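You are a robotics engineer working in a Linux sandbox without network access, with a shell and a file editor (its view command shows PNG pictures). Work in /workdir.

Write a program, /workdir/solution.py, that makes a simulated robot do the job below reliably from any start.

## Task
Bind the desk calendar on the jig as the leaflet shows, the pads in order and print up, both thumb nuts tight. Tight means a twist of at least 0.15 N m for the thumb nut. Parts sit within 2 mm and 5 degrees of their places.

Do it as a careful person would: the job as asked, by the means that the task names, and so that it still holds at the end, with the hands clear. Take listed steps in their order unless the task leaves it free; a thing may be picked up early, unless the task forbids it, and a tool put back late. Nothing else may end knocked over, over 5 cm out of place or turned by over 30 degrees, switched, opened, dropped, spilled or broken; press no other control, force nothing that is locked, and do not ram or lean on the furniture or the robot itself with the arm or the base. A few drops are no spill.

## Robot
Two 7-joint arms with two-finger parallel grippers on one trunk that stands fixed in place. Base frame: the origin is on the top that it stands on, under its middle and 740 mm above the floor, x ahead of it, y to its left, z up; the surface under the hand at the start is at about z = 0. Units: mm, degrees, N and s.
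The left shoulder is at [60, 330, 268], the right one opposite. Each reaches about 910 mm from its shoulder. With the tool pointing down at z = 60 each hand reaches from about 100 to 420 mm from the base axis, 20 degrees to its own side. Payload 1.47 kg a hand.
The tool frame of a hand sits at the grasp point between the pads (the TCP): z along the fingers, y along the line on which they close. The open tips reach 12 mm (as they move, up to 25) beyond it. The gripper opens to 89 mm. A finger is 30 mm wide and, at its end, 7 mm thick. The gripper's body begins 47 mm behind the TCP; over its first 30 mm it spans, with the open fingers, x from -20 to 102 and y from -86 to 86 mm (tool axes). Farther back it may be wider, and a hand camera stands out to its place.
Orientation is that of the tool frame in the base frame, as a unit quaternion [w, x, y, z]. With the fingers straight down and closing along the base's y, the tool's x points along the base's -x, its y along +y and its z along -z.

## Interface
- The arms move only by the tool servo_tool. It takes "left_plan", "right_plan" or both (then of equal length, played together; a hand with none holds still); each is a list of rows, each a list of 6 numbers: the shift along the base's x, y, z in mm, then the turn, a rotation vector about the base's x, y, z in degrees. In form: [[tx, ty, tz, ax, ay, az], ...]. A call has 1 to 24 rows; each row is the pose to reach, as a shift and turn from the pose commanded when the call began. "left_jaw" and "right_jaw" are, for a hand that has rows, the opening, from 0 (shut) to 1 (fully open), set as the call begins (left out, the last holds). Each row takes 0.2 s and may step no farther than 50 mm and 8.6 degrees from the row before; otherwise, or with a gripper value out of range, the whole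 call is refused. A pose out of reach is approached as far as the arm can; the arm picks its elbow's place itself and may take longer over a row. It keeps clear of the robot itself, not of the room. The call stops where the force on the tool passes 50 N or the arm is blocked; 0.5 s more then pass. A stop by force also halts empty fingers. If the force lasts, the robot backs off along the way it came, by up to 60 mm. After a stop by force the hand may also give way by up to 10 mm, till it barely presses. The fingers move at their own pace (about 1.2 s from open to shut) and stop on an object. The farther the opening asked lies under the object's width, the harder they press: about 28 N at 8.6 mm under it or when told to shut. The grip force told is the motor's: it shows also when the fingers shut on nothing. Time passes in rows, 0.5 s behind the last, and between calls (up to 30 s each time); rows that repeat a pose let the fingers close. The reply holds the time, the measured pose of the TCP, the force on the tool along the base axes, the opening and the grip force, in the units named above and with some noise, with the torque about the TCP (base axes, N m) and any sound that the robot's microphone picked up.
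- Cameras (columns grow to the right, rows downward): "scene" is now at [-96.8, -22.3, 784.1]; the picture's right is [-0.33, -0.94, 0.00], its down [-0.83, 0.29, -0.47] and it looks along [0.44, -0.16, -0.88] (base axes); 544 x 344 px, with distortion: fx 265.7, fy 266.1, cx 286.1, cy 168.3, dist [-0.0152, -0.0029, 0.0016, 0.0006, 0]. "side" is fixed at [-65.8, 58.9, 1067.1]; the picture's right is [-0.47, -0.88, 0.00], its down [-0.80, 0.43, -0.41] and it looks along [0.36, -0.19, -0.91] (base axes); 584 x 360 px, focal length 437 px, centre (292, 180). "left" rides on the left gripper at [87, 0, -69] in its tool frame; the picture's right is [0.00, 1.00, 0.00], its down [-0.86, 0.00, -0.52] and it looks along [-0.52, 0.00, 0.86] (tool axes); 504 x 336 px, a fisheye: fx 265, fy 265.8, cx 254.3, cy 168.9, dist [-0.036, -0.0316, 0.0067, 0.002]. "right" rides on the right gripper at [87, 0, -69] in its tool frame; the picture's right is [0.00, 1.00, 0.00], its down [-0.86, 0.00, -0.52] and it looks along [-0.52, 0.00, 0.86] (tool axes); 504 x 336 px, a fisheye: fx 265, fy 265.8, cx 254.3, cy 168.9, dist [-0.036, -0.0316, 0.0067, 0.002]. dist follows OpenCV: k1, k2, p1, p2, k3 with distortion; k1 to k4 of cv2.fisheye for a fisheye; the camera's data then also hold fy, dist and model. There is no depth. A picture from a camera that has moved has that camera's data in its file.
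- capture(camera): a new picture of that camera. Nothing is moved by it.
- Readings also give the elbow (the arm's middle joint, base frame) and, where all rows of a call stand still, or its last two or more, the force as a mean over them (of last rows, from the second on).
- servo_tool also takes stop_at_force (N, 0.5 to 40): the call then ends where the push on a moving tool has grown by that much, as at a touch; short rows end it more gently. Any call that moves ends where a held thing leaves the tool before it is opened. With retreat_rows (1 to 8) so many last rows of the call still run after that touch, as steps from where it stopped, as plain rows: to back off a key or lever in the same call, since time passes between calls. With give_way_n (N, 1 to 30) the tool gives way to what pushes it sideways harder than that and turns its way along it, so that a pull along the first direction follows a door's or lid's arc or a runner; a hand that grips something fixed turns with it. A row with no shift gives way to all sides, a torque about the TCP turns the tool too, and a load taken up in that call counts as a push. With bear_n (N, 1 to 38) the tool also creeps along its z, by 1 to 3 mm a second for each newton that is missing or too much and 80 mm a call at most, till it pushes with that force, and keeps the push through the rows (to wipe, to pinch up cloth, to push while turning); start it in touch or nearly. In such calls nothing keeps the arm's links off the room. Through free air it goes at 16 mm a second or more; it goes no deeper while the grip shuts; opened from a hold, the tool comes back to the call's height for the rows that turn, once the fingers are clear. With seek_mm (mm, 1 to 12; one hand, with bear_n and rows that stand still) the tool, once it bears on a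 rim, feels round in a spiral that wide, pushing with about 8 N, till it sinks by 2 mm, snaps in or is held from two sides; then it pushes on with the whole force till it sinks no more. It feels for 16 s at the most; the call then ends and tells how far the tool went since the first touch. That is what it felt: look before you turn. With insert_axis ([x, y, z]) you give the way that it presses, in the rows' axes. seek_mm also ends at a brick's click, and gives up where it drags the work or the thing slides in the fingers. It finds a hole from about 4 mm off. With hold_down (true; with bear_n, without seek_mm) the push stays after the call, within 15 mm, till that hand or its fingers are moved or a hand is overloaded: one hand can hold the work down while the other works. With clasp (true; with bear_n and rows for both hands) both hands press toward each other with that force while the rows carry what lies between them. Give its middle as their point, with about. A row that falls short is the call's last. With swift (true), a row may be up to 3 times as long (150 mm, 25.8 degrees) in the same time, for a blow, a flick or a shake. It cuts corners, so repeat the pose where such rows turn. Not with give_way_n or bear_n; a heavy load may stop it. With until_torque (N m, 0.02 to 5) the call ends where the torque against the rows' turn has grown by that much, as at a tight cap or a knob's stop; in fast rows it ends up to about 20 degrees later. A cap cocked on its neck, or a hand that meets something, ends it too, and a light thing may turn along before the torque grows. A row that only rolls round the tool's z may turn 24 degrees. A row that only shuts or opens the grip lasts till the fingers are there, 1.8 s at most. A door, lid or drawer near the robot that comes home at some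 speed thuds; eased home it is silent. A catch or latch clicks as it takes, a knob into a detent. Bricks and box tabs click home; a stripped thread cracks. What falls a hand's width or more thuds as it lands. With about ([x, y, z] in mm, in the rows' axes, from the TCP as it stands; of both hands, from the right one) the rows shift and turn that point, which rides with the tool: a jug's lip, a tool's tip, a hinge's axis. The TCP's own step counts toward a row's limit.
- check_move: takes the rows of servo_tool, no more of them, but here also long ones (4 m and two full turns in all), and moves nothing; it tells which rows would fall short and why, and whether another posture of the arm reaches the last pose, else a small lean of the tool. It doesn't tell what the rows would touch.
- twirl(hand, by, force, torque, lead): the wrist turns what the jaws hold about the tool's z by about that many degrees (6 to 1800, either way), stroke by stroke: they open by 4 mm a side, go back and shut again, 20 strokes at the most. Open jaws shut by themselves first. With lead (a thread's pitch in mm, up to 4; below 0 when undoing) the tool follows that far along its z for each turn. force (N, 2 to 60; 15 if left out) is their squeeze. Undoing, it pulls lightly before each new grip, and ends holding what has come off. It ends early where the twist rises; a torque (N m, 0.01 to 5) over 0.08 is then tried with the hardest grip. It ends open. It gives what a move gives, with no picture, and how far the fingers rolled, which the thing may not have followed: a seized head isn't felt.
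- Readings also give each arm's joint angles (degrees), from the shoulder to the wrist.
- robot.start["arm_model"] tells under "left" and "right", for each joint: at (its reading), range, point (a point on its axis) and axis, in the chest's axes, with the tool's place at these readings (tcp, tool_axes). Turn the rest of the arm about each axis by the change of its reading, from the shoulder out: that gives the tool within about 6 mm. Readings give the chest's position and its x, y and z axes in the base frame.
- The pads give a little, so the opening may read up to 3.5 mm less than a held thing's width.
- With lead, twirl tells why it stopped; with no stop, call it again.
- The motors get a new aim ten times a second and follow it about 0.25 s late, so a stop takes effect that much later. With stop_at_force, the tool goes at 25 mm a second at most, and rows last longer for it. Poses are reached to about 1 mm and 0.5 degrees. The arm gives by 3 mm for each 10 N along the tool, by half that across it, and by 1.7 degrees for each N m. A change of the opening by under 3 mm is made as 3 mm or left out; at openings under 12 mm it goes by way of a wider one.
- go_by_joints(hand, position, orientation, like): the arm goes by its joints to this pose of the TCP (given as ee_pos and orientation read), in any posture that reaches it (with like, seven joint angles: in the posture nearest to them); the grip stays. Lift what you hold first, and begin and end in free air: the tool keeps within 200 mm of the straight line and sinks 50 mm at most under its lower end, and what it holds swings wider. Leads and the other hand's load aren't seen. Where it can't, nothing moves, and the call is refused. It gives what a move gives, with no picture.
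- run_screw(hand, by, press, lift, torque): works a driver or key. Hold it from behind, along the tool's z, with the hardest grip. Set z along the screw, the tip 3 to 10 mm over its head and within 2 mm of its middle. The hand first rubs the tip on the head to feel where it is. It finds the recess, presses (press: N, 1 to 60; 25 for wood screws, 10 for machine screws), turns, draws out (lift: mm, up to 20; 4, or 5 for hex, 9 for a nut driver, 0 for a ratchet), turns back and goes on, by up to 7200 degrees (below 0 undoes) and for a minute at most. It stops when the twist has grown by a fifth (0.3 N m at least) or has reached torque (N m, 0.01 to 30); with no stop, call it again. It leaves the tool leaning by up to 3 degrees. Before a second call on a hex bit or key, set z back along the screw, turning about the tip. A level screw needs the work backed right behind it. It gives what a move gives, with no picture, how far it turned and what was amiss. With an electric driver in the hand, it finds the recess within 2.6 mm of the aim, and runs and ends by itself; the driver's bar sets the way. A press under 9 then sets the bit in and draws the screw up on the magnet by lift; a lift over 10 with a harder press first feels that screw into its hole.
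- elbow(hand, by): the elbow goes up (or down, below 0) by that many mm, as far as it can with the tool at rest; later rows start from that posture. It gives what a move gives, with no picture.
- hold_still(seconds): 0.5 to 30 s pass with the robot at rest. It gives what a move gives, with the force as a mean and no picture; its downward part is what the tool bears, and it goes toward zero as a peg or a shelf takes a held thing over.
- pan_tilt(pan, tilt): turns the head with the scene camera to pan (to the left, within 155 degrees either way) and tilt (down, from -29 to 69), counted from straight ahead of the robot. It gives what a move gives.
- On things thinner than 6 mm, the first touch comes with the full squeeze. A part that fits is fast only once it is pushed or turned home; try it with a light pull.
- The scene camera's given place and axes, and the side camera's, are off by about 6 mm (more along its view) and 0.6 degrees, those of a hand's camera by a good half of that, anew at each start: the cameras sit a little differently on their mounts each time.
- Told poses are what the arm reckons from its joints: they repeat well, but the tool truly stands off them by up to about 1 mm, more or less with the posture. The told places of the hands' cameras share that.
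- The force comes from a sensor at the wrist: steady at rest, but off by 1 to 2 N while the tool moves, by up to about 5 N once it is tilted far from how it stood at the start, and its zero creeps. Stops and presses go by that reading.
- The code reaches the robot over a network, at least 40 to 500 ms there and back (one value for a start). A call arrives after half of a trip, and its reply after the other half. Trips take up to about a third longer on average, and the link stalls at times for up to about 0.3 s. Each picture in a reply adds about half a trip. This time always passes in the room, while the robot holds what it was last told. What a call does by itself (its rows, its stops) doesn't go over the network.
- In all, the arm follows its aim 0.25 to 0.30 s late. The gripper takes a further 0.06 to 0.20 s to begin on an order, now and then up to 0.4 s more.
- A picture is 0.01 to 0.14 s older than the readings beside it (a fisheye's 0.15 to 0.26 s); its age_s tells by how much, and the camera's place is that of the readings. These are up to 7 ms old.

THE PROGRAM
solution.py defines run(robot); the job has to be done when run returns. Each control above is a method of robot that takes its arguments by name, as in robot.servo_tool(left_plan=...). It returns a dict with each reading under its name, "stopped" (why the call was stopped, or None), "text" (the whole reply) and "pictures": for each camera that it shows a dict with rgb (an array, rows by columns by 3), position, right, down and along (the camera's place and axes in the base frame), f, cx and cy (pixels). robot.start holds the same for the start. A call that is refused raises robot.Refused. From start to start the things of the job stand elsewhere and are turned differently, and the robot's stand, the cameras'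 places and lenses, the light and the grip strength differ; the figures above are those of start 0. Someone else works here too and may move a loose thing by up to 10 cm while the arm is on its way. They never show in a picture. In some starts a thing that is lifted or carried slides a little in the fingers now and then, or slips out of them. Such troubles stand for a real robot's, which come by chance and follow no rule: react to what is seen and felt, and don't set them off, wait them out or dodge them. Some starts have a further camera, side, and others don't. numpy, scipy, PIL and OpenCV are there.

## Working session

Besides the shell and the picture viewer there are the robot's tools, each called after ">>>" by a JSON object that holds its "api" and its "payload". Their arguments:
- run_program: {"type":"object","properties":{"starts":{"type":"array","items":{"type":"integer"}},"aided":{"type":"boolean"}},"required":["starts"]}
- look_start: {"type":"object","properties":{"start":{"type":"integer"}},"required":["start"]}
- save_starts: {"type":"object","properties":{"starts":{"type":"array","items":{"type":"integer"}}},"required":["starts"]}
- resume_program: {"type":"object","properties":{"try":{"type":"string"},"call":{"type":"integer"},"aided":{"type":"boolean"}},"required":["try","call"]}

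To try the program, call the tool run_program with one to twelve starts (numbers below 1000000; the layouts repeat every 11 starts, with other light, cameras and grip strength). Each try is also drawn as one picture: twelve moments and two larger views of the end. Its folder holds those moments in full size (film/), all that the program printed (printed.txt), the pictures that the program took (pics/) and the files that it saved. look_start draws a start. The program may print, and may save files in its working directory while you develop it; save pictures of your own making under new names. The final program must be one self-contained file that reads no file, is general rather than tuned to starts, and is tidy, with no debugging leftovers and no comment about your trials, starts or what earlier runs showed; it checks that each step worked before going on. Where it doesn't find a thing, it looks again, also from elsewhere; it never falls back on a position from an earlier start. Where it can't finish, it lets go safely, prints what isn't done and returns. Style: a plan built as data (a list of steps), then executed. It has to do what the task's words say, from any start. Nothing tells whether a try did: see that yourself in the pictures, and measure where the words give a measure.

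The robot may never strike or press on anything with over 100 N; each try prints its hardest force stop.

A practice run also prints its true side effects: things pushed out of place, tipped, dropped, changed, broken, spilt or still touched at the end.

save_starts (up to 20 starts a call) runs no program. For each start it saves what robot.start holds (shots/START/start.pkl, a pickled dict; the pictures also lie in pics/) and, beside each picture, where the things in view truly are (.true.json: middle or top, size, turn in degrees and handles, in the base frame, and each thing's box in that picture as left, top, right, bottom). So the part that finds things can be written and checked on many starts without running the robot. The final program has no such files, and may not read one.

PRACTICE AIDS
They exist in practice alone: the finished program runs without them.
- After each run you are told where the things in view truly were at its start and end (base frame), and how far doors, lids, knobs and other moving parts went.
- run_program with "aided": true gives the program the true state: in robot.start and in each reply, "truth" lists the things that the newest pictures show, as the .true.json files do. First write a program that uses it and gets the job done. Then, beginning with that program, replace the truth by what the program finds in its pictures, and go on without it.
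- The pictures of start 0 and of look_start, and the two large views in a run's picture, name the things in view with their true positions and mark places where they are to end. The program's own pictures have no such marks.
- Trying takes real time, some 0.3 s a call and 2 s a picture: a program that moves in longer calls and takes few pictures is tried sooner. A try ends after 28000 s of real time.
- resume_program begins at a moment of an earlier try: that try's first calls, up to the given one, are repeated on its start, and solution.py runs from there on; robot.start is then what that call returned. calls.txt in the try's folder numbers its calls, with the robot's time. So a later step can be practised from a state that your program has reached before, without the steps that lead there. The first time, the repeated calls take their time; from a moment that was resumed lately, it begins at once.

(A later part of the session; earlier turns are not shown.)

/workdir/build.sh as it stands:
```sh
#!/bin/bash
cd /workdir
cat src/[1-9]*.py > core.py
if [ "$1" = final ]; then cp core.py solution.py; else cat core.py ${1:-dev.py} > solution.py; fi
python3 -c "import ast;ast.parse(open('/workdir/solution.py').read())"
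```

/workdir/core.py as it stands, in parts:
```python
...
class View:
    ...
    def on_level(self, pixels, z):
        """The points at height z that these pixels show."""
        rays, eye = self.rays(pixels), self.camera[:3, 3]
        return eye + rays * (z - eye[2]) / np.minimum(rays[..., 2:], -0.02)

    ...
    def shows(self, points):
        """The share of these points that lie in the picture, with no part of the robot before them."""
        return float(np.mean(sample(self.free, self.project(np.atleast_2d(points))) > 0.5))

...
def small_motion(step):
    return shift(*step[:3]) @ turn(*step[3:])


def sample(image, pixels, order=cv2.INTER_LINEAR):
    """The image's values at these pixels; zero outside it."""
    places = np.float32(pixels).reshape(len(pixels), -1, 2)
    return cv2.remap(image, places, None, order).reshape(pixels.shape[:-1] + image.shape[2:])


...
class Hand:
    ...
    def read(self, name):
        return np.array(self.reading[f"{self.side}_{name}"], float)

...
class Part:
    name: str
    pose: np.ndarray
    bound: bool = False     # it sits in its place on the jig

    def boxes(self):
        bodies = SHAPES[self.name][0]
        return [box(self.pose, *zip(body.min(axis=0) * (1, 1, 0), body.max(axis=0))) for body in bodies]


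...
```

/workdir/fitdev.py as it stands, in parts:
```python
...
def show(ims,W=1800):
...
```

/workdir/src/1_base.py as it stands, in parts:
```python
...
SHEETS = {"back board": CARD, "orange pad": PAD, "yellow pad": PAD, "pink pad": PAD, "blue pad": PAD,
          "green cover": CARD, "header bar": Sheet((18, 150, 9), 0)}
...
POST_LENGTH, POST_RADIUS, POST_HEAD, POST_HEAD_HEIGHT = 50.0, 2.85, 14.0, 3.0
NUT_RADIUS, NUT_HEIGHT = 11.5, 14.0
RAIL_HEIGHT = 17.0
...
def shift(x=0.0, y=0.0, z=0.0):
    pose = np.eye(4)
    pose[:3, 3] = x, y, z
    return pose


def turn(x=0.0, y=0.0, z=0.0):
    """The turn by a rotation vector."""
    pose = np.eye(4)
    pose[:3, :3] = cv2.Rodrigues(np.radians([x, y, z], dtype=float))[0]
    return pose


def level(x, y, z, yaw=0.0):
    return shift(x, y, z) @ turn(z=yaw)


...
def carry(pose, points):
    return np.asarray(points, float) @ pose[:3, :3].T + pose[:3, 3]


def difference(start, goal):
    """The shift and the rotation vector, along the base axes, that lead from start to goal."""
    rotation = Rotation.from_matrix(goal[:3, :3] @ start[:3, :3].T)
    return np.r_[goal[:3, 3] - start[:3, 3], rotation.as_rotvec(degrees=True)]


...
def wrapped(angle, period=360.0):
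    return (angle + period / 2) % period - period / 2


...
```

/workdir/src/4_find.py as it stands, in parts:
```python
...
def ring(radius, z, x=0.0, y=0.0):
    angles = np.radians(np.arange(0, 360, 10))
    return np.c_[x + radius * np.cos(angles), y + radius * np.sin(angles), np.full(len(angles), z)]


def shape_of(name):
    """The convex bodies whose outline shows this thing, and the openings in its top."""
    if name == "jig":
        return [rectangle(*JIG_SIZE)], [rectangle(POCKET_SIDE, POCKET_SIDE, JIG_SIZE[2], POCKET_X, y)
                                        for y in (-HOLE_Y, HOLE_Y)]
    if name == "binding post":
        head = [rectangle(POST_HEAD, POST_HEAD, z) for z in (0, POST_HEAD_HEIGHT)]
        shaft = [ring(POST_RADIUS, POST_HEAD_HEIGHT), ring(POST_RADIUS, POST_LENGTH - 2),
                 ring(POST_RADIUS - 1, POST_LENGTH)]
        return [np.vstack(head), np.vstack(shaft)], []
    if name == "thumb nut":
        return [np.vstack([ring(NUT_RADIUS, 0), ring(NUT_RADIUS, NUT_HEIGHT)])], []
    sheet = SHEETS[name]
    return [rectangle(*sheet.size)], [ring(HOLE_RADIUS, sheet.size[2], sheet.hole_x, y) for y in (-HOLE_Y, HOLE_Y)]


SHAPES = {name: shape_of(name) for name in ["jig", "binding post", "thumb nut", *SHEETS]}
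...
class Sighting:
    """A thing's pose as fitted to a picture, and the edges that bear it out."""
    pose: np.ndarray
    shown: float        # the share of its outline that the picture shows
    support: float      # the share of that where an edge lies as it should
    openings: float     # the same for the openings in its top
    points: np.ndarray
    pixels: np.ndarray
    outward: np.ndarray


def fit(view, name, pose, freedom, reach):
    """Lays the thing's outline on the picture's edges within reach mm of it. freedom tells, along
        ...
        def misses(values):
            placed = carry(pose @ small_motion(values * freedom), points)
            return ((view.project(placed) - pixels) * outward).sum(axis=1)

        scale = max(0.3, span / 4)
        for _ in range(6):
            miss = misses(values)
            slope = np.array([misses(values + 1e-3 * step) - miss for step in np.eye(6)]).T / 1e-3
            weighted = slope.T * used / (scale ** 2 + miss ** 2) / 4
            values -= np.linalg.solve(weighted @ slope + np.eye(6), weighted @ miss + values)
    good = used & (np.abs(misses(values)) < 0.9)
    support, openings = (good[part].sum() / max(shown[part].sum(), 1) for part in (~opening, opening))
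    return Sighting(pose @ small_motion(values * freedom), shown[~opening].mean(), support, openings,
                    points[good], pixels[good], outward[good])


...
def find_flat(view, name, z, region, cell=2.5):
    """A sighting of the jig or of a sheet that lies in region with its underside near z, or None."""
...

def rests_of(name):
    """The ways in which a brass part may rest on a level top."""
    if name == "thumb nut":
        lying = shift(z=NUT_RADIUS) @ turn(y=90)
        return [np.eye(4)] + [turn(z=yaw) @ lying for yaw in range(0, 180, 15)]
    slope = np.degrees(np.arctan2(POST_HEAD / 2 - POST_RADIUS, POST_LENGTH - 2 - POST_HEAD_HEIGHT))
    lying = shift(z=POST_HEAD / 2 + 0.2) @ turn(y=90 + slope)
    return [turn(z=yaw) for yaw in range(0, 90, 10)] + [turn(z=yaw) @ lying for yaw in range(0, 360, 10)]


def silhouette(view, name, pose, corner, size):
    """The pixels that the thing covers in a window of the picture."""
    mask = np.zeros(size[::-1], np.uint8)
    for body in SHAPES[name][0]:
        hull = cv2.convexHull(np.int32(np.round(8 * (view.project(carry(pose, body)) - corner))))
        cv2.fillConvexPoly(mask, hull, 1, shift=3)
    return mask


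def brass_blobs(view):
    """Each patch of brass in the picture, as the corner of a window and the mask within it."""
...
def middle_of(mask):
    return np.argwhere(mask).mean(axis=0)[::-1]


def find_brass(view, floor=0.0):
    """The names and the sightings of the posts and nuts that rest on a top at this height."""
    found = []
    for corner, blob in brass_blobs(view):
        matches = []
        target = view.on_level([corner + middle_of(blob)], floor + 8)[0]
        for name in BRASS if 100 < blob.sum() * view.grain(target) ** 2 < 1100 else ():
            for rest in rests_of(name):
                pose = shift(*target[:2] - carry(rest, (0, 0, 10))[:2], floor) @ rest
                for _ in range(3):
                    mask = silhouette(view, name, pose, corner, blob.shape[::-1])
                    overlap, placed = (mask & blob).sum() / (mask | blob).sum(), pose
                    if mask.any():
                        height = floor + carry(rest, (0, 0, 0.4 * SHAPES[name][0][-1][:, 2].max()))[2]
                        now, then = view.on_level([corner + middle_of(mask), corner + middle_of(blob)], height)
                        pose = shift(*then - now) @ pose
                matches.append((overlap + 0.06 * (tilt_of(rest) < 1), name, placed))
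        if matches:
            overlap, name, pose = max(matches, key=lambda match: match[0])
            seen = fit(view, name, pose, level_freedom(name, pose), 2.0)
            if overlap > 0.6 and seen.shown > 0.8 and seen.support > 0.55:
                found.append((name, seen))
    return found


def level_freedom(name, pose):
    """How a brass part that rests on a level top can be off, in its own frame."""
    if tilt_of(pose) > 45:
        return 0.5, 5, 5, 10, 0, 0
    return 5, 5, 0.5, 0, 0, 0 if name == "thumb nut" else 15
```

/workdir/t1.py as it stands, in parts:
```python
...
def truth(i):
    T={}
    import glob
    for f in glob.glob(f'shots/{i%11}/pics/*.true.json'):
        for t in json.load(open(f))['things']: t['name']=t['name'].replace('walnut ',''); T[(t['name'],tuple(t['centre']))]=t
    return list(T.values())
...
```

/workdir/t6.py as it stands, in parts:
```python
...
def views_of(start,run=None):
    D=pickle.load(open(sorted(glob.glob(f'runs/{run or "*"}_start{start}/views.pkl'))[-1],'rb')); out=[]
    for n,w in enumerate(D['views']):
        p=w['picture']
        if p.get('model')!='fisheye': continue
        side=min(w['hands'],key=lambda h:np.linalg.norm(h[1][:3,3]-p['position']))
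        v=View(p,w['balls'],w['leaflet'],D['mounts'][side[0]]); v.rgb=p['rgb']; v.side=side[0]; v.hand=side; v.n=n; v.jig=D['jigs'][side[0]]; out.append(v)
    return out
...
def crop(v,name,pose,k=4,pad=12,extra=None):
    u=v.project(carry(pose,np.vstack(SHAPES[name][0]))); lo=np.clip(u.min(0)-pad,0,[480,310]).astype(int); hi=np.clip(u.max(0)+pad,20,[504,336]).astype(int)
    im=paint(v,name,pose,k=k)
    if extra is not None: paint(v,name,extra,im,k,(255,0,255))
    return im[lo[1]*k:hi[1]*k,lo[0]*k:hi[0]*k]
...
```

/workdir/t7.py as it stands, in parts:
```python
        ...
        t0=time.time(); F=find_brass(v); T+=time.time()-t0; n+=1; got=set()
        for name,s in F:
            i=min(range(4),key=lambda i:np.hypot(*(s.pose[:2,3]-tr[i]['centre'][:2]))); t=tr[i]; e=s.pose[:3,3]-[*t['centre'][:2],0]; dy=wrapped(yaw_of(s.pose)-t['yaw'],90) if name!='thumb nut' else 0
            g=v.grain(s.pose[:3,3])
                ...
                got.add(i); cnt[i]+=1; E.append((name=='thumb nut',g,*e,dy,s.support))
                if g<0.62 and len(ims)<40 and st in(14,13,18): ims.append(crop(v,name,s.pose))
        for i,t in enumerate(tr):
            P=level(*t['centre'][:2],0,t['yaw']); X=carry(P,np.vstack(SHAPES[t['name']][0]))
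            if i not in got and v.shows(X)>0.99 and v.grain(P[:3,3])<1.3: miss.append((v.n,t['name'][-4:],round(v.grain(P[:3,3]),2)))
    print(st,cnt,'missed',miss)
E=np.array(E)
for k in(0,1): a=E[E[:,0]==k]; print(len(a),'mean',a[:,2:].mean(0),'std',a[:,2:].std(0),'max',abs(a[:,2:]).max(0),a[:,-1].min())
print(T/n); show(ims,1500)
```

View /tmp/m.png

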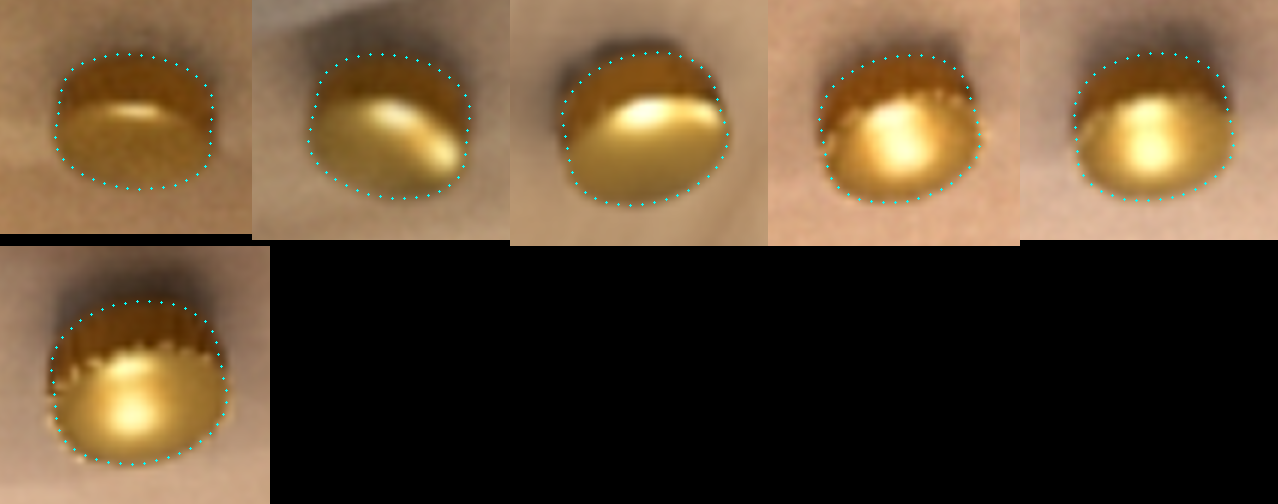

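```bash
cd /workdir; python3 - <<'E'
s=open('src/4_find.py').read()
s=s.replace("return [np.vstack([ring(NUT_RADIUS, 0), ring(NUT_RADIUS, NUT_HEIGHT)])], []","""collar = [ring(COLLAR_RADIUS, z) for z in (0, COLLAR_HEIGHT)]
        return [np.vstack(collar), np.vstack([ring(NUT_RADIUS, z) for z in (COLLAR_HEIGHT, NUT_HEIGHT)])], []""")
a=s.index('def rests_of'); b=s.index('def silhouette')
s=s[:a]+'''def rests_of(name, upright):
    """The ways in which a brass part may stand or lie on a level top."""
    if upright:
        return [turn(z=yaw) for yaw in ((0,) if name == "thumb nut" else range(0, 90, 15))]
    slope = np.degrees(np.arctan2(POST_HEAD / 2 - POST_RADIUS, POST_LENGTH - 2 - POST_HEAD_HEIGHT))
    lying = shift(z=NUT_RADIUS) @ turn(y=90) if name == "thumb nut" else shift(z=POST_HEAD / 2) @ turn(y=90 + slope)
    return [turn(z=yaw) @ lying for yaw in range(0, 360, 10)]


'''+s[b:]
a=s.index('def find_brass'); b=s.index('def level_freedom')
s=s[:a]+'''def laid_on(view, name, rest, floor, corner, blob):
    """The pose in which the part, resting so, covers the blob, and how well it does."""
    middle = (0, 0, 0.4 * POST_LENGTH if name == "binding post" else 0.7 * NUT_HEIGHT)
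    height = floor + carry(rest, middle)[2]
    pose = shift(*view.on_level([corner + middle_of(blob)], height)[0] - carry(rest, middle)) @ rest
    for _ in range(2):
        mask = silhouette(view, name, pose, corner, blob.shape[::-1])
        if mask.any():
            now, then = view.on_level([corner + middle_of(mask), corner + middle_of(blob)], height)
            pose = shift(*then - now) @ pose
    mask = silhouette(view, name, pose, corner, blob.shape[::-1])
    return (mask & blob).sum() / (mask | blob).sum(), name, pose


def find_brass(view, floor=0.0):
    """Sightings of the posts and nuts that rest on a top at this height."""
    found = []
    for corner, blob in brass_blobs(view):
        grain = view.grain(view.on_level([corner + middle_of(blob)], floor + 8)[0])
        border = np.argwhere(cv2.dilate(blob, np.ones((7, 7))))[:, ::-1] + corner
        if grain > 1.7 or not 100 < blob.sum() * grain ** 2 < 1300 or sample(view.free, border).min() < 0.5:
            continue
        for upright, least in ((True, 0.65), (False, 0.8)):
            matches = [laid_on(view, name, rest, floor, corner, blob)
                       for name in BRASS for rest in rests_of(name, upright)]
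            matches = sorted(matches, key=lambda match: -match[0])[:4]
            sightings = [fit(view, name, pose, level_freedom(name, pose), 2.0)
                         for overlap, name, pose in matches if overlap > max(0.55, matches[0][0] - 0.15)]
            seen = min(sightings, key=lambda seen: seen.miss, default=None)
            if seen and seen.support > least:
                found.append(seen)
                break
    return found


'''+s[b:]
s=s.replace('''    pose: np.ndarray
    shown: float ''','''    name: str
    pose: np.ndarray
    grain: float        # mm to a pixel
    miss: float         # how many pixels the edges lie off, on average
    shown: float ''')
s=s.replace('''    good = used & (np.abs(misses(values)) < 0.9)
''','''    miss = np.where(used, np.abs(misses(values)), 1.5)
    good, pose = shown & (miss < 0.9), pose @ small_motion(values * freedom)
''').replace('''    return Sighting(pose @ small_motion(values * freedom), shown[~opening].mean(), support, openings,
                    points[good], pixels[good], outward[good])''','''    return Sighting(name, pose, view.grain(pose[:3, 3]), (miss[shown].sum() + 1) / (shown.sum() + 1),
                    shown[~opening].mean(), support, openings, points[good], pixels[good], outward[good])''')
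open('src/4_find.py','w').write(s)
s=open('src/1_base.py').read()
s=s.replace("NUT_RADIUS, NUT_HEIGHT = 11.5, 14.0","NUT_RADIUS, NUT_HEIGHT, COLLAR_RADIUS, COLLAR_HEIGHT = 11.4, 14.0, 5.0, 6.0")
open('src/1_base.py','w').write(s)
s=open('t7.py').read()
s=s.replace("for name,s in F:\n","for s in F:\n            name=s.name\n").replace("if g<0.62 and len(ims)<40 and st in(14,13,18): ims.append(crop(v,name,s.pose))","if abs(dy)>6 and g<1: print('yaw',st,v.n,round(g,2),round(dy)); ims.append(crop(v,name,s.pose))").replace("miss.append((v.n,t['name'][-4:],round(v.grain(P[:3,3]),2)))","miss.append('%d%s'%(v.n,t['name'][-1]+t['name'][0]))").replace("show(ims,1500)","ims and show(ims[:16],1500)")
open('t7.py','w').write(s)
E
./build.sh final; python3 t7.py | cut -c1-200 | tail -30 &
cat > t9.py <<'E'
from t6 import *
import time
ims=[];E={};T=0;n=0
for st in (14,12,16,18):
    V=views_of(st); tr={t['name']:t for t in truth(st) if t['name'] in SHEETS}; miss=[]; cnt={k:0 for k in tr}
    for v in V[::2]+V[9:12:2]:
        for name,t in tr.items():
            P=level(*t['centre'][:2],t['foot_top_z'][0],t['yaw']+90); sh=v.shows(carry(P,np.vstack([SHAPES[name][0][0],ring(9,5)])))
            x,y,_=v.on_level([v.centre-(0,40)],0)[0]
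            t0=time.time(); s=find_flat(v,name,0 if name=='header bar' else 12,(x,y,300),3.0); T+=time.time()-t0; n+=1
            if s is None:
                if sh>0.99 and v.grain(P[:3,3])<1.4: miss.append((v.n,name[:4]))
                continue
            e=difference(P,s.pose)[[0,1,2,5]]; e[3]=wrapped(e[3],180 if name=='header bar' else 360); q=np.round([s.grain,s.shown,s.support,s.openings],2)
            if np.abs(e).max()>10: print('BAD',st,v.n,name,e,q)
            else: cnt[name]+=1; E.setdefault(name,[]).append(np.r_[e,q])
    print(st,list(cnt.values()),'missed',miss)
for k,a in E.items(): a=np.array(a); print(k.ljust(12),len(a),a[:,:4].mean(0),a[:,:4].std(0),a[:,5:].min(0),np.median(a[:,5:],0))
print(T/n)
E
python3 t9.py > /tmp/b.txt; wait; tail -45 /tmp/b.txt | cut -c1-200
```

```text
BAD 14 3 thumb nut [177.97 -60.95  11.39] 90 [10.97 -3.95 11.39] 1.2 [1.   0.86]
BAD 14 9 thumb nut [ 299.61 -109.3    11.41] 90 [ 4.61 11.7  11.41] 1.22 [1.   0.86]
BAD 14 15 thumb nut [180.31 -57.63  11.4 ] 90 [13.31 -0.63 11.4 ] 1.21 [1.   0.83]
14 {0: 7, 1: 5, 2: 8, 3: 16} missed ['1tb', '1tt', '2tb', '2tb', '3tb', '3tb', '3tt', '5tb', '5tt', '7tb', '7tt', '9tt', '9tt', '15tb', '15tt', '17tt', '21tb', '21tb']
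12 {0: 15, 1: 3, 2: 6, 3: 12} missed ['2tt', '9tb', '15tb', '16tb', '17tb', '17tt']
BAD 13 15 thumb nut [ 217.71 -187.26   11.46] 90 [ 8.71  7.74 11.46] 1.14 [1.   0.97]
13 {0: 7, 1: 13, 2: 11, 3: 12} missed ['1tb', '1tt', '2tb', '3tb', '3tt', '4tb', '5tt', '7tb', '7tt', '9tb', '13tb', '14tb', '15tb', '15tt', '17tb', '17tt', '19tb']
BAD 16 9 thumb nut [ 188.91 -196.25   11.42] 90 [-6.09 -3.25 11.42] 1.53 [1. 1.]
BAD 16 19 thumb nut [ 337.99 -141.26   11.37] 90 [ 8.99 -0.26 11.37] 1.19 [1.   0.93]
BAD 16 21 binding post [ 408.74 -184.89    6.97] 95 [-1.26 -4.89  6.97] 1.14 [1.   0.82]
BAD 16 21 thumb nut [ 209.11 -196.23   11.38] 90 [14.11 -3.23 11.38] 1.19 [1.   0.83]
16 {0: 9, 1: 2, 2: 7, 3: 15} missed ['1tb', '1tt', '2tb', '2tt', '3tt', '5tt', '7tt', '10tb', '13tb', '13tt', '14tt', '15tt', '17tt', '19tt', '21tb', '21tt']
BAD 18 21 binding post [403.76 -52.05   7.16] 95 [ 1.76 -6.05  7.16] 1.46 [1.   0.88]
18 {0: 12, 1: 2, 2: 6, 3: 15} missed ['3tt', '5tt', '10tb', '17tt']
BAD 21 7 binding post [232.73  -5.73   7.28] 95 [ 8.73 -2.73  7.28] 1.3 [1.   0.81]
BAD 21 11 binding post [594.88 148.5    7.01] 95 [-2.12  6.5   7.01] 1.4 [1.   0.94]
BAD 21 19 binding post [226.2  -10.36   7.29] 95 [ 2.2  -7.36  7.29] 1.32 [1.   0.84]
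21 {0: 0, 1: 0, 2: 9, 3: 12} missed ['9tb']
75 mean [ 0.09  0.56 -0.09 -0.06  0.97] std [1.1  0.96 0.08 3.91 0.04] max [ 3.04  3.99  0.36 28.9   1.  ] 0.8214285714285714
129 mean [-0.47  0.16 -0.    0.    0.98] std [1.6  2.06 0.07 0.   0.05] max [4.16 5.37 0.27 0.   1.  ] 0.7058823529411765
0.22878076891968216
BAD 18 3 green cover [ 13.84 -22.36  -3.8  179.87] [1.77 1.   0.83 0.58]
BAD 18 3 header bar [ 79.64 -57.98   1.1  -77.76] [1.4  1.   0.66 0.33]
BAD 18 5 orange pad [ 169.46 -610.69   -1.1   -28.12] [1.17 0.99 0.98 1.  ]
BAD 18 5 pink pad [ -40.58 -416.15   -9.12  161.59] [1.   1.   0.84 0.17]
BAD 18 5 header bar [-43.95   9.44   2.59  -0.37] [1.08 1.   0.74 0.62]
BAD 18 7 orange pad [ 169.1  -608.38   -1.53  -28.35] [1.58 1.   0.84 1.  ]
BAD 18 7 pink pad [ -43.19 -421.18  -10.32  -18.48] [1.08 1.   0.88 0.33]
BAD 18 7 header bar [-87.39 -60.91  -5.51 -77.48] [1.06 1.   0.83 0.29]
BAD 18 9 back board [ 66.79 291.21  -4.41  86.86] [1.37 1.   0.65 0.42]
BAD 18 9 pink pad [ -34.72 -431.53   -9.52  -18.3 ] [1.44 1.   0.82 0.29]
BAD 18 9 blue pad [-246.46  452.7    -7.15   99.25] [1.48 0.51 0.79 0.4 ]
BAD 18 9 header bar [-495.25  249.46    1.82  -77.17] [1.72 1.   0.68 0.38]
BAD 18 11 yellow pad [ 117.95  493.35   -5.35 -127.77] [1.48 0.52 0.67 0.25]
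BAD 18 11 blue pad [ 300.95  461.16   -5.65 -127.81] [1.48 0.51 0.68 0.25]
BAD 18 13 back board [ 6.17 30.89 -1.63  0.07] [1.62 1.   0.79 0.21]
BAD 18 13 orange pad [ 176.09 -584.82   -3.82  151.84] [1.64 1.   0.82 0.21]
BAD 18 13 yellow pad [  11.68   42.05   -6.1  -178.2 ] [1.76 0.65 0.72 0.75]
BAD 18 13 pink pad [ -34.68 -390.77    5.89  -18.29] [1.01 1.   0.88 0.42]
BAD 18 13 blue pad [  3.53  13.57  -1.6  179.98] [1.59 1.   0.84 0.79]
BAD 18 13 header bar [-102.98 -214.86   -0.58    2.83] [1.43 1.   0.73 0.79]
BAD 18 15 orange pad [ 172.49 -611.39   -2.81  -27.85] [1.61 1.   0.99 1.  ]
BAD 18 15 pink pad [ -39.87 -422.94  -11.92  -18.12] [1.11 1.   0.86 0.12]
BAD 18 17 orange pad [ 172.45 -611.21   -1.69  -27.83] [1.18 1.   0.95 1.  ]
BAD 18 17 pink pad [ -38.   -377.66  -11.4   161.91] [1.11 1.   0.85 0.04]
BAD 18 17 header bar [-30.37   7.92  -0.39   0.11] [1.16 0.95 0.86 0.42]
BAD 18 19 orange pad [   8.47  -16.5     0.74 -179.67] [1.79 1.   0.84 0.5 ]
BAD 18 19 pink pad [ -26.63 -411.29  -10.57  -18.13] [1.07 1.   0.88 0.08]
BAD 18 19 green cover [  15.33  -31.69   -1.52 -179.96] [1.84 1.   0.78 0.38]
BAD 18 21 back board [ 328.24   10.14   -0.55 -169.87] [1.62 1.   0.67 0.12]
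BAD 18 21 pink pad [ -36.5  -374.82  -11.39  -18.05] [1.27 1.   0.84 0.12]
BAD 18 21 header bar [-39.31   9.06   1.35  -0.08] [1.33 1.   0.76 0.33]
BAD 18 23 orange pad [ 171.77 -613.03   -3.04  -27.97] [1.27 1.   0.99 1.  ]
BAD 18 23 pink pad [ 186.95 -482.16   -5.69  161.8 ] [2.   0.57 0.8  0.  ]
BAD 18 23 green cover [ 278.62 -444.28   -5.74  161.76] [2.02 0.54 0.76 0.33]
BAD 18 12 back board [-171.95  613.41    2.22   27.94] [1.18 1.   0.99 1.  ]
BAD 18 12 header bar [-152.47  429.73   -2.61   30.24] [1.08 1.   0.61 0.29]
18 [5, 5, 3, 3, 5, 4, 4] missed []
back board   19 [0.06 1.75 0.78 0.02] [1.19 1.91 0.93 0.32] [0.58 0.84 0.33] [1.   0.98 1.  ]
blue pad     22 [0.73 0.65 0.6  0.04] [1.1  1.14 0.98 0.3 ] [0.52 0.98 0.96] [1. 1. 1.]
header bar   24 [-0.86 -0.33 -0.02  0.29] [2.44 1.8  1.81 0.25] [0.88 0.61 0.25] [1.   0.98 0.96]
yellow pad   13 [-0.12  1.53  1.33  0.04] [1.22 1.49 0.75 0.27] [0.58 0.95 1.  ] [0.81 1.   1.  ]
orange pad   12 [ 0.16  0.45  0.53 -0.04] [1.48 1.84 1.62 0.13] [0.59 0.83 0.83] [0.97 0.99 1.  ]
pink pad     9 [-0.47 -0.1   0.42 -0.03] [1.12 1.1  0.85 0.12] [0.87 1.   1.  ] [1. 1. 1.]
green cover  10 [-0.13  0.07 -0.55 -0.01] [1.01 1.63 0.94 0.2 ] [0.5  0.81 0.67] [1.   0.94 1.  ]
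0.8375452726471181
```

```bash
cd /workdir && ls && wc -l src/*.py && cat build.sh && cat src/1_base.py src/2_arm.py
```

```text
build.sh
camlib.py
core.py
dev_survey.py
devcommon.py
devlib.py
emu.py
exp.py
fitdev.py
g1.py
g2.py
g3.py
kin.py
montage.py
out.sh
pics
runs
shots
solution.py
src
start0
t1.py
t2.py
t3.py
t4.py
t5.py
t6.py
t7.py
t8.py
t9.py
tile.py
  136 src/1_base.py
  160 src/2_arm.py
  108 src/3_view.py
  258 src/4_find.py
  119 src/5_hand.py
  120 src/6_space.py
  100 src/7a_grips.py
  109 src/7b_look.py
 1110 total
#!/bin/bash
cd /workdir
cat src/[1-9]*.py > core.py
if [ "$1" = final ]; then cp core.py solution.py; else cat core.py ${1:-dev.py} > solution.py; fi
python3 -c "import ast;ast.parse(open('/workdir/solution.py').read())"
"""Binds the desk calendar on the jig, as its leaflet shows.

Both hand cameras are calibrated on the jig, the desk is searched for the parts, and the
steps of PLAN are then carried out one by one. Units are mm, degrees, N and N m. A pose is a
4 x 4 matrix; a part's own frame lies in the middle of its underside.
"""
import itertools
from dataclasses import dataclass, field

import cv2
import numpy as np
from scipy.optimize import least_squares
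from scipy.spatial.transform import Rotation

# The leaflet's steps: the part, and for posts and nuts the pocket of the jig that it goes to.
PLAN = [
    ("binding post", 0),
    ("binding post", 1),
    ("back board", None),
    ("orange pad", None),
    ("yellow pad", None),
    ("pink pad", None),
    ("blue pad", None),
    ("green cover", None),
    ("header bar", None),
    ("thumb nut", 0),
    ("thumb nut", 1),
]


@dataclass(frozen=True)
class Sheet:
    """A flat part with two holes. Its y runs along it, its x toward the holes."""
    size: tuple
    hole_x: float


CARD, PAD = Sheet((56, 150, 3), 18), Sheet((56, 150, 6), 18)
SHEETS = {"back board": CARD, "orange pad": PAD, "yellow pad": PAD, "pink pad": PAD, "blue pad": PAD,
          "green cover": CARD, "header bar": Sheet((18, 150, 9), 0)}
BRASS = ("binding post", "thumb nut")
# Colours as the logarithms of red over green, of blue over green and of green, less the wood's.
COLOURS = {
    "back board": (0.04, -0.01, -0.1),
    "orange pad": (0.16, -0.13, -0.1),
    "yellow pad": (-0.1, -0.18, 0.25),
    "pink pad": (0.02, 0.26, 0.07),
    "blue pad": (-0.38, 0.48, 0.0),
    "green cover": (-0.53, 0.0, -0.45),
    "header bar": (0.03, 0.15, -0.6),
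    "jig": (-0.11, 0.16, 0.2),
    "leaflet": (-0.22, 0.25, 0.35),
}
HOLE_Y, HOLE_RADIUS = 45.0, 3.6
JIG_SIZE = (52.0, 170.0, 30.0)
POCKET_X, POCKET_SIDE, POCKET_DEPTH = 14.0, 15.0, 3.0
POST_LENGTH, POST_RADIUS, POST_HEAD, POST_HEAD_HEIGHT = 50.0, 2.85, 14.0, 3.0
NUT_RADIUS, NUT_HEIGHT, COLLAR_RADIUS, COLLAR_HEIGHT = 11.4, 14.0, 5.0, 6.0
RAIL_HEIGHT = 17.0
LEAFLET_WIDTH, LEAFLET_HEIGHT, LEAFLET_LEAN = 420.0, 306.0, 30.0
FULL_OPENING = 89.0
TRAVEL_HEIGHT = 150.0
LEAST_EASE = 0.1
POCKET_YS = (HOLE_Y, -HOLE_Y)
EDGE = 0.05
WOOD = (0.25, -0.29)
COLOUR_SPREAD = (0.09, 0.11, 0.5)


class Trouble(Exception):
    """Something that was tried did not work; it may be tried again."""


# ---------------------------------------------------------------- poses

def shift(x=0.0, y=0.0, z=0.0):
    pose = np.eye(4)
    pose[:3, 3] = x, y, z
    return pose


def turn(x=0.0, y=0.0, z=0.0):
    """The turn by a rotation vector."""
    pose = np.eye(4)
    pose[:3, :3] = cv2.Rodrigues(np.radians([x, y, z], dtype=float))[0]
    return pose


def level(x, y, z, yaw=0.0):
    return shift(x, y, z) @ turn(z=yaw)


def inverse(pose):
    return np.linalg.inv(pose)


def carry(pose, points):
    return np.asarray(points, float) @ pose[:3, :3].T + pose[:3, 3]


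def difference(start, goal):
    """The shift and the rotation vector, along the base axes, that lead from start to goal."""
    rotation = Rotation.from_matrix(goal[:3, :3] @ start[:3, :3].T)
    return np.r_[goal[:3, 3] - start[:3, 3], rotation.as_rotvec(degrees=True)]


def nudged(pose, step):
    """The pose after a step as difference gives it."""
    moved = turn(*step[3:]) @ pose
    moved[:3, 3] = pose[:3, 3] + step[:3]
    return moved


def yaw_of(pose):
    return np.degrees(np.arctan2(-pose[0, 1], pose[1, 1]))


def tilt_of(pose):
    return np.degrees(np.arccos(np.clip(pose[2, 2], -1, 1)))


def wrapped(angle, period=360.0):
    return (angle + period / 2) % period - period / 2


def apart(a, b):
    """How far apart two poses are, seen from above."""
    return float(np.hypot(*(a[:2, 3] - b[:2, 3])))


def unit(vectors):
    return vectors / (np.linalg.norm(vectors, axis=-1, keepdims=True) + 1e-9)


DOWN = turn(y=180)


# ---------------------------------------------------------------- the robot's shape

# Balls round the upright arm: link, then forward, outward and up from the shoulder, and radius.
ARM_BALLS = np.array([
    (0, 0, 0, -250, 60), (0, 0, 0, -195, 50), (0, 0, 0, -140, 50),
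    (1, 0, 0, -70, 50), (1, 0, -10, 0, 52),
    (2, 0, -72, 0, 50), (2, 0, -62, 60, 46), (2, 0, -35, 120, 46), (2, 0, 0, 175, 48),
    (3, 0, 0, 235, 48), (3, 45, 0, 290, 50), (3, 52, 45, 293, 48),
    (4, 52, 78, 293, 46), (4, 15, 90, 330, 32), (4, -25, 76, 368, 46), (4, -25, 38, 368, 46),
    (4, -25, 0, 368, 48), (4, -25, 0, 420, 46), (4, -25, 0, 470, 46),
    (5, -25, 8, 505, 42), (5, -25, 52, 545, 30), (5, -25, 76, 590, 26), (5, -25, 58, 635, 44),
    (6, -25, 0, 635, 46), (6, -101, 0, 600, 43), (6, -101, 0, 645, 43), (6, -101, 0, 700, 43),
], float)
# Balls round the gripper's body and its camera, in the tool frame.
PALM_BALLS = np.array([
    (0, 0, -140, 40), (0, 18, -110, 36), (0, -18, -110, 36), (0, 0, -67, 20), (0, 25, -67, 20),
    (0, -25, -67, 20), (85, 0, -68, 24), (66, 0, -100, 16), (48, 0, -125, 16),
], float)
# Balls round one finger: across it, outward from its pad, back from its tip, and radius.
FINGER_BALLS = np.array(
    [(x, r, back, r) for x in (-12, -4, 4, 12) for back, r in ((3, 3.5), (10, 4), (18, 4.5), (26, 5))]
    + [(x, out, back, r) for x in (-8, 8) for out, back, r in ((9, 36, 9), (13, 47, 11), (28, 61, 14))],
    float)
# Balls round the mast between the arms, and round the neck and the head that it bears.
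MAST_BALLS = np.array([(30, 0, 10, 42)] + [(0, 0, z, 42) for z in range(0, 330, 40)], float)
HEAD_BALLS = np.array([(-60, 0, z, 60) for z in range(360, 900, 70)], float)


def tip_depth(opening):
    """How far the fingertips reach beyond the TCP; they close along an arc."""
    return float(np.sqrt(55.5 ** 2 - ((opening - 17) / 2) ** 2) - 30.4)


def gripper_balls(opening):
    x, out, back, radius = FINGER_BALLS.T
    fingers = [np.c_[x, side * (opening / 2 + out), tip_depth(opening) - back, radius] for side in (1, -1)]
    return np.vstack([PALM_BALLS] + fingers)


class Arm:
    """One arm's kinematics, from the model that the robot tells."""

    def __init__(self, side, start):
        model = start["arm_model"][side]
        self.outward = 1.0 if side == "left" else -1.0
        self.limits = np.array(model["range"], float)
        self.points = np.array(model["point"], float) + start["chest position"]
        self.axes = unit(np.array(model["axis"], float))
        self.tool = shift(*np.add(model["tcp"], start["chest position"]))
        self.tool[:3, :3] = Rotation.from_matrix(np.array(model["tool_axes"]).T).as_matrix()
        upright = self.links(-np.array(model["at"], float))[0]
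        self.points, self.axes = self.joint_lines(upright)
        self.tool = upright[7] @ self.tool
        self.shoulder = self.points[0]

    def links(self, postures):
        """For each posture, how the base and the seven links have moved from upright."""
        angles = np.radians(np.atleast_2d(postures))[:, :, None, None]
        cross = np.cross(np.eye(3), self.axes[:, None])
        joints = np.tile(np.eye(4), (len(angles), 7, 1, 1))
        joints[..., :3, :3] += np.sin(angles) * cross + (1 - np.cos(angles)) * (cross @ cross)
        joints[..., :3, 3] = self.points - np.einsum("njab,jb->nja", joints[..., :3, :3], self.points)
        links = np.tile(np.eye(4), (len(angles), 8, 1, 1))
        for j in range(7):
            links[:, j + 1] = links[:, j] @ joints[:, j]
        return links

    def joint_lines(self, links):
        rotations = links[:7, :3, :3]
        points = np.einsum("jab,jb->ja", rotations, self.points) + links[:7, :3, 3]
        return points, np.einsum("jab,jb->ja", rotations, self.axes)

    def tool_at(self, posture):
        return self.links(posture)[0, 7] @ self.tool

    def solve(self, goal, swivel=0.0):
        """The elbow-up posture that reaches goal with the third joint at swivel, or None."""
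        reach = goal[:3, 3] - self.shoulder
        bearing = -self.outward * np.degrees(np.arctan2(reach[1], reach[0]))
        bend = np.interp(np.hypot(*reach[:2]), (200, 450, 650, 750), (175, 130, 75, 45))
        lean = 0.6 * (145 - bend)
        posture = np.array([bearing - swivel, lean * np.cos(np.radians(swivel)), swivel, bend, 0,
                            180 - lean - bend, 0])
        seen = self.tool_at(posture)
        roll = np.degrees(np.arctan2(goal[:3, 0] @ seen[:3, 1], goal[:3, 0] @ seen[:3, 0]))
        posture[6] = -self.outward * roll
        posture = self.follow(posture, goal, (0, 1, 3, 4, 5, 6))
        if posture is not None:
            posture[6] = wrapped(posture[6])
        return posture

    def follow(self, posture, goal, joints=range(7)):
        """Where the least motion of these joints takes the arm to reach goal, or None."""
        posture, joints = np.array(posture, float), list(joints)
        for _ in range(30):
            links = self.links(posture)[0]
            tool = links[7] @ self.tool
            error = difference(tool, goal)
            if np.abs(error).max() < 0.02:
                return posture
            points, axes = self.joint_lines(links)
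            jacobian = np.c_[np.cross(axes, tool[:3, 3] - points) / 300, axes].T[:, joints]
            error[:3] = np.degrees(error[:3] / 300)
            step = jacobian.T @ np.linalg.solve(jacobian @ jacobian.T + 1e-4 * np.eye(6), error)
            posture[joints] += step * min(1.0, 20 / np.abs(step).max())
        return None

    def comfort(self, posture):
        """Degrees left to the nearest joint limit, to a straight elbow or to a straight wrist."""
        room = np.minimum(posture - self.limits[:, 0], self.limits[:, 1] - posture)
        room[3] = min(3 * room[3], posture[3] - 35)
        room[5] = min(room[5], posture[5] - 5)
        room[6] -= 8
        return float(room.min())

    def balls(self, postures, opening, load=None):
        """Centres (posture, ball, xyz) and radii: the arm's, then the gripper's, then its load's."""
        links = self.links(postures)
        own = links[:, ARM_BALLS[:, 0].astype(int)]
        upright = self.shoulder + ARM_BALLS[:, 1:4] * (1, self.outward, 1)
        arm = np.einsum("nkab,kb->nka", own[..., :3, :3], upright) + own[..., :3, 3]
        rest = gripper_balls(opening) if load is None else np.vstack([gripper_balls(opening), load])
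        tools = links[:, 7] @ self.tool
        hand = np.einsum("nab,kb->nka", tools[:, :3, :3], rest[:, :3]) + tools[:, None, :3, 3]
        return np.concatenate([arm, hand], axis=1), np.r_[ARM_BALLS[:, 4], rest[:, 3]]


def box(pose, x, y, z):
    """A box that spans these ranges in the frame of pose."""
    spans = np.array([x, y, z], float)
    return inverse(pose @ shift(*spans.mean(axis=1))), (spans[:, 1] - spans[:, 0]) / 2


def gap_to_boxes(centres, radii, boxes):
    into, half = (np.array(column)[:, None] for column in zip(*boxes))
    outside = np.abs(centres @ into[..., :3, :3].swapaxes(-1, -2) + into[..., None, :3, 3]) - half[:, None]
    distance = np.linalg.norm(np.maximum(outside, 0), axis=-1) + np.minimum(outside.max(axis=-1), 0)
    return (distance - radii).min()


def gap_between(centres, radii, other_centres, other_radii):
    distance = np.linalg.norm(centres[..., :, None, :] - other_centres[..., None, :, :], axis=-1)
    return (distance - radii[:, None] - other_radii).min()


def room_boxes(jig):
    """The walls and the shelves round the desk that the jig is bolted to."""
    wide, high = (-2000, 2000), (-100, 2000)
    return [
        box(jig, wide, (645, 900), high),
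        box(jig, wide, (-800, -505), high),
        box(jig, (405, 700), wide, high),
        box(jig, (235, 700), wide, (530, 2000)),
        box(jig @ shift(235, 0, 530) @ turn(y=35), (0, 400), wide, (0, 100)),
    ]


def leaflet_box(leaflet):
    return box(leaflet @ turn(y=LEAFLET_LEAN), (0, 130), (-LEAFLET_WIDTH / 2, LEAFLET_WIDTH / 2), (0, LEAFLET_HEIGHT))
```

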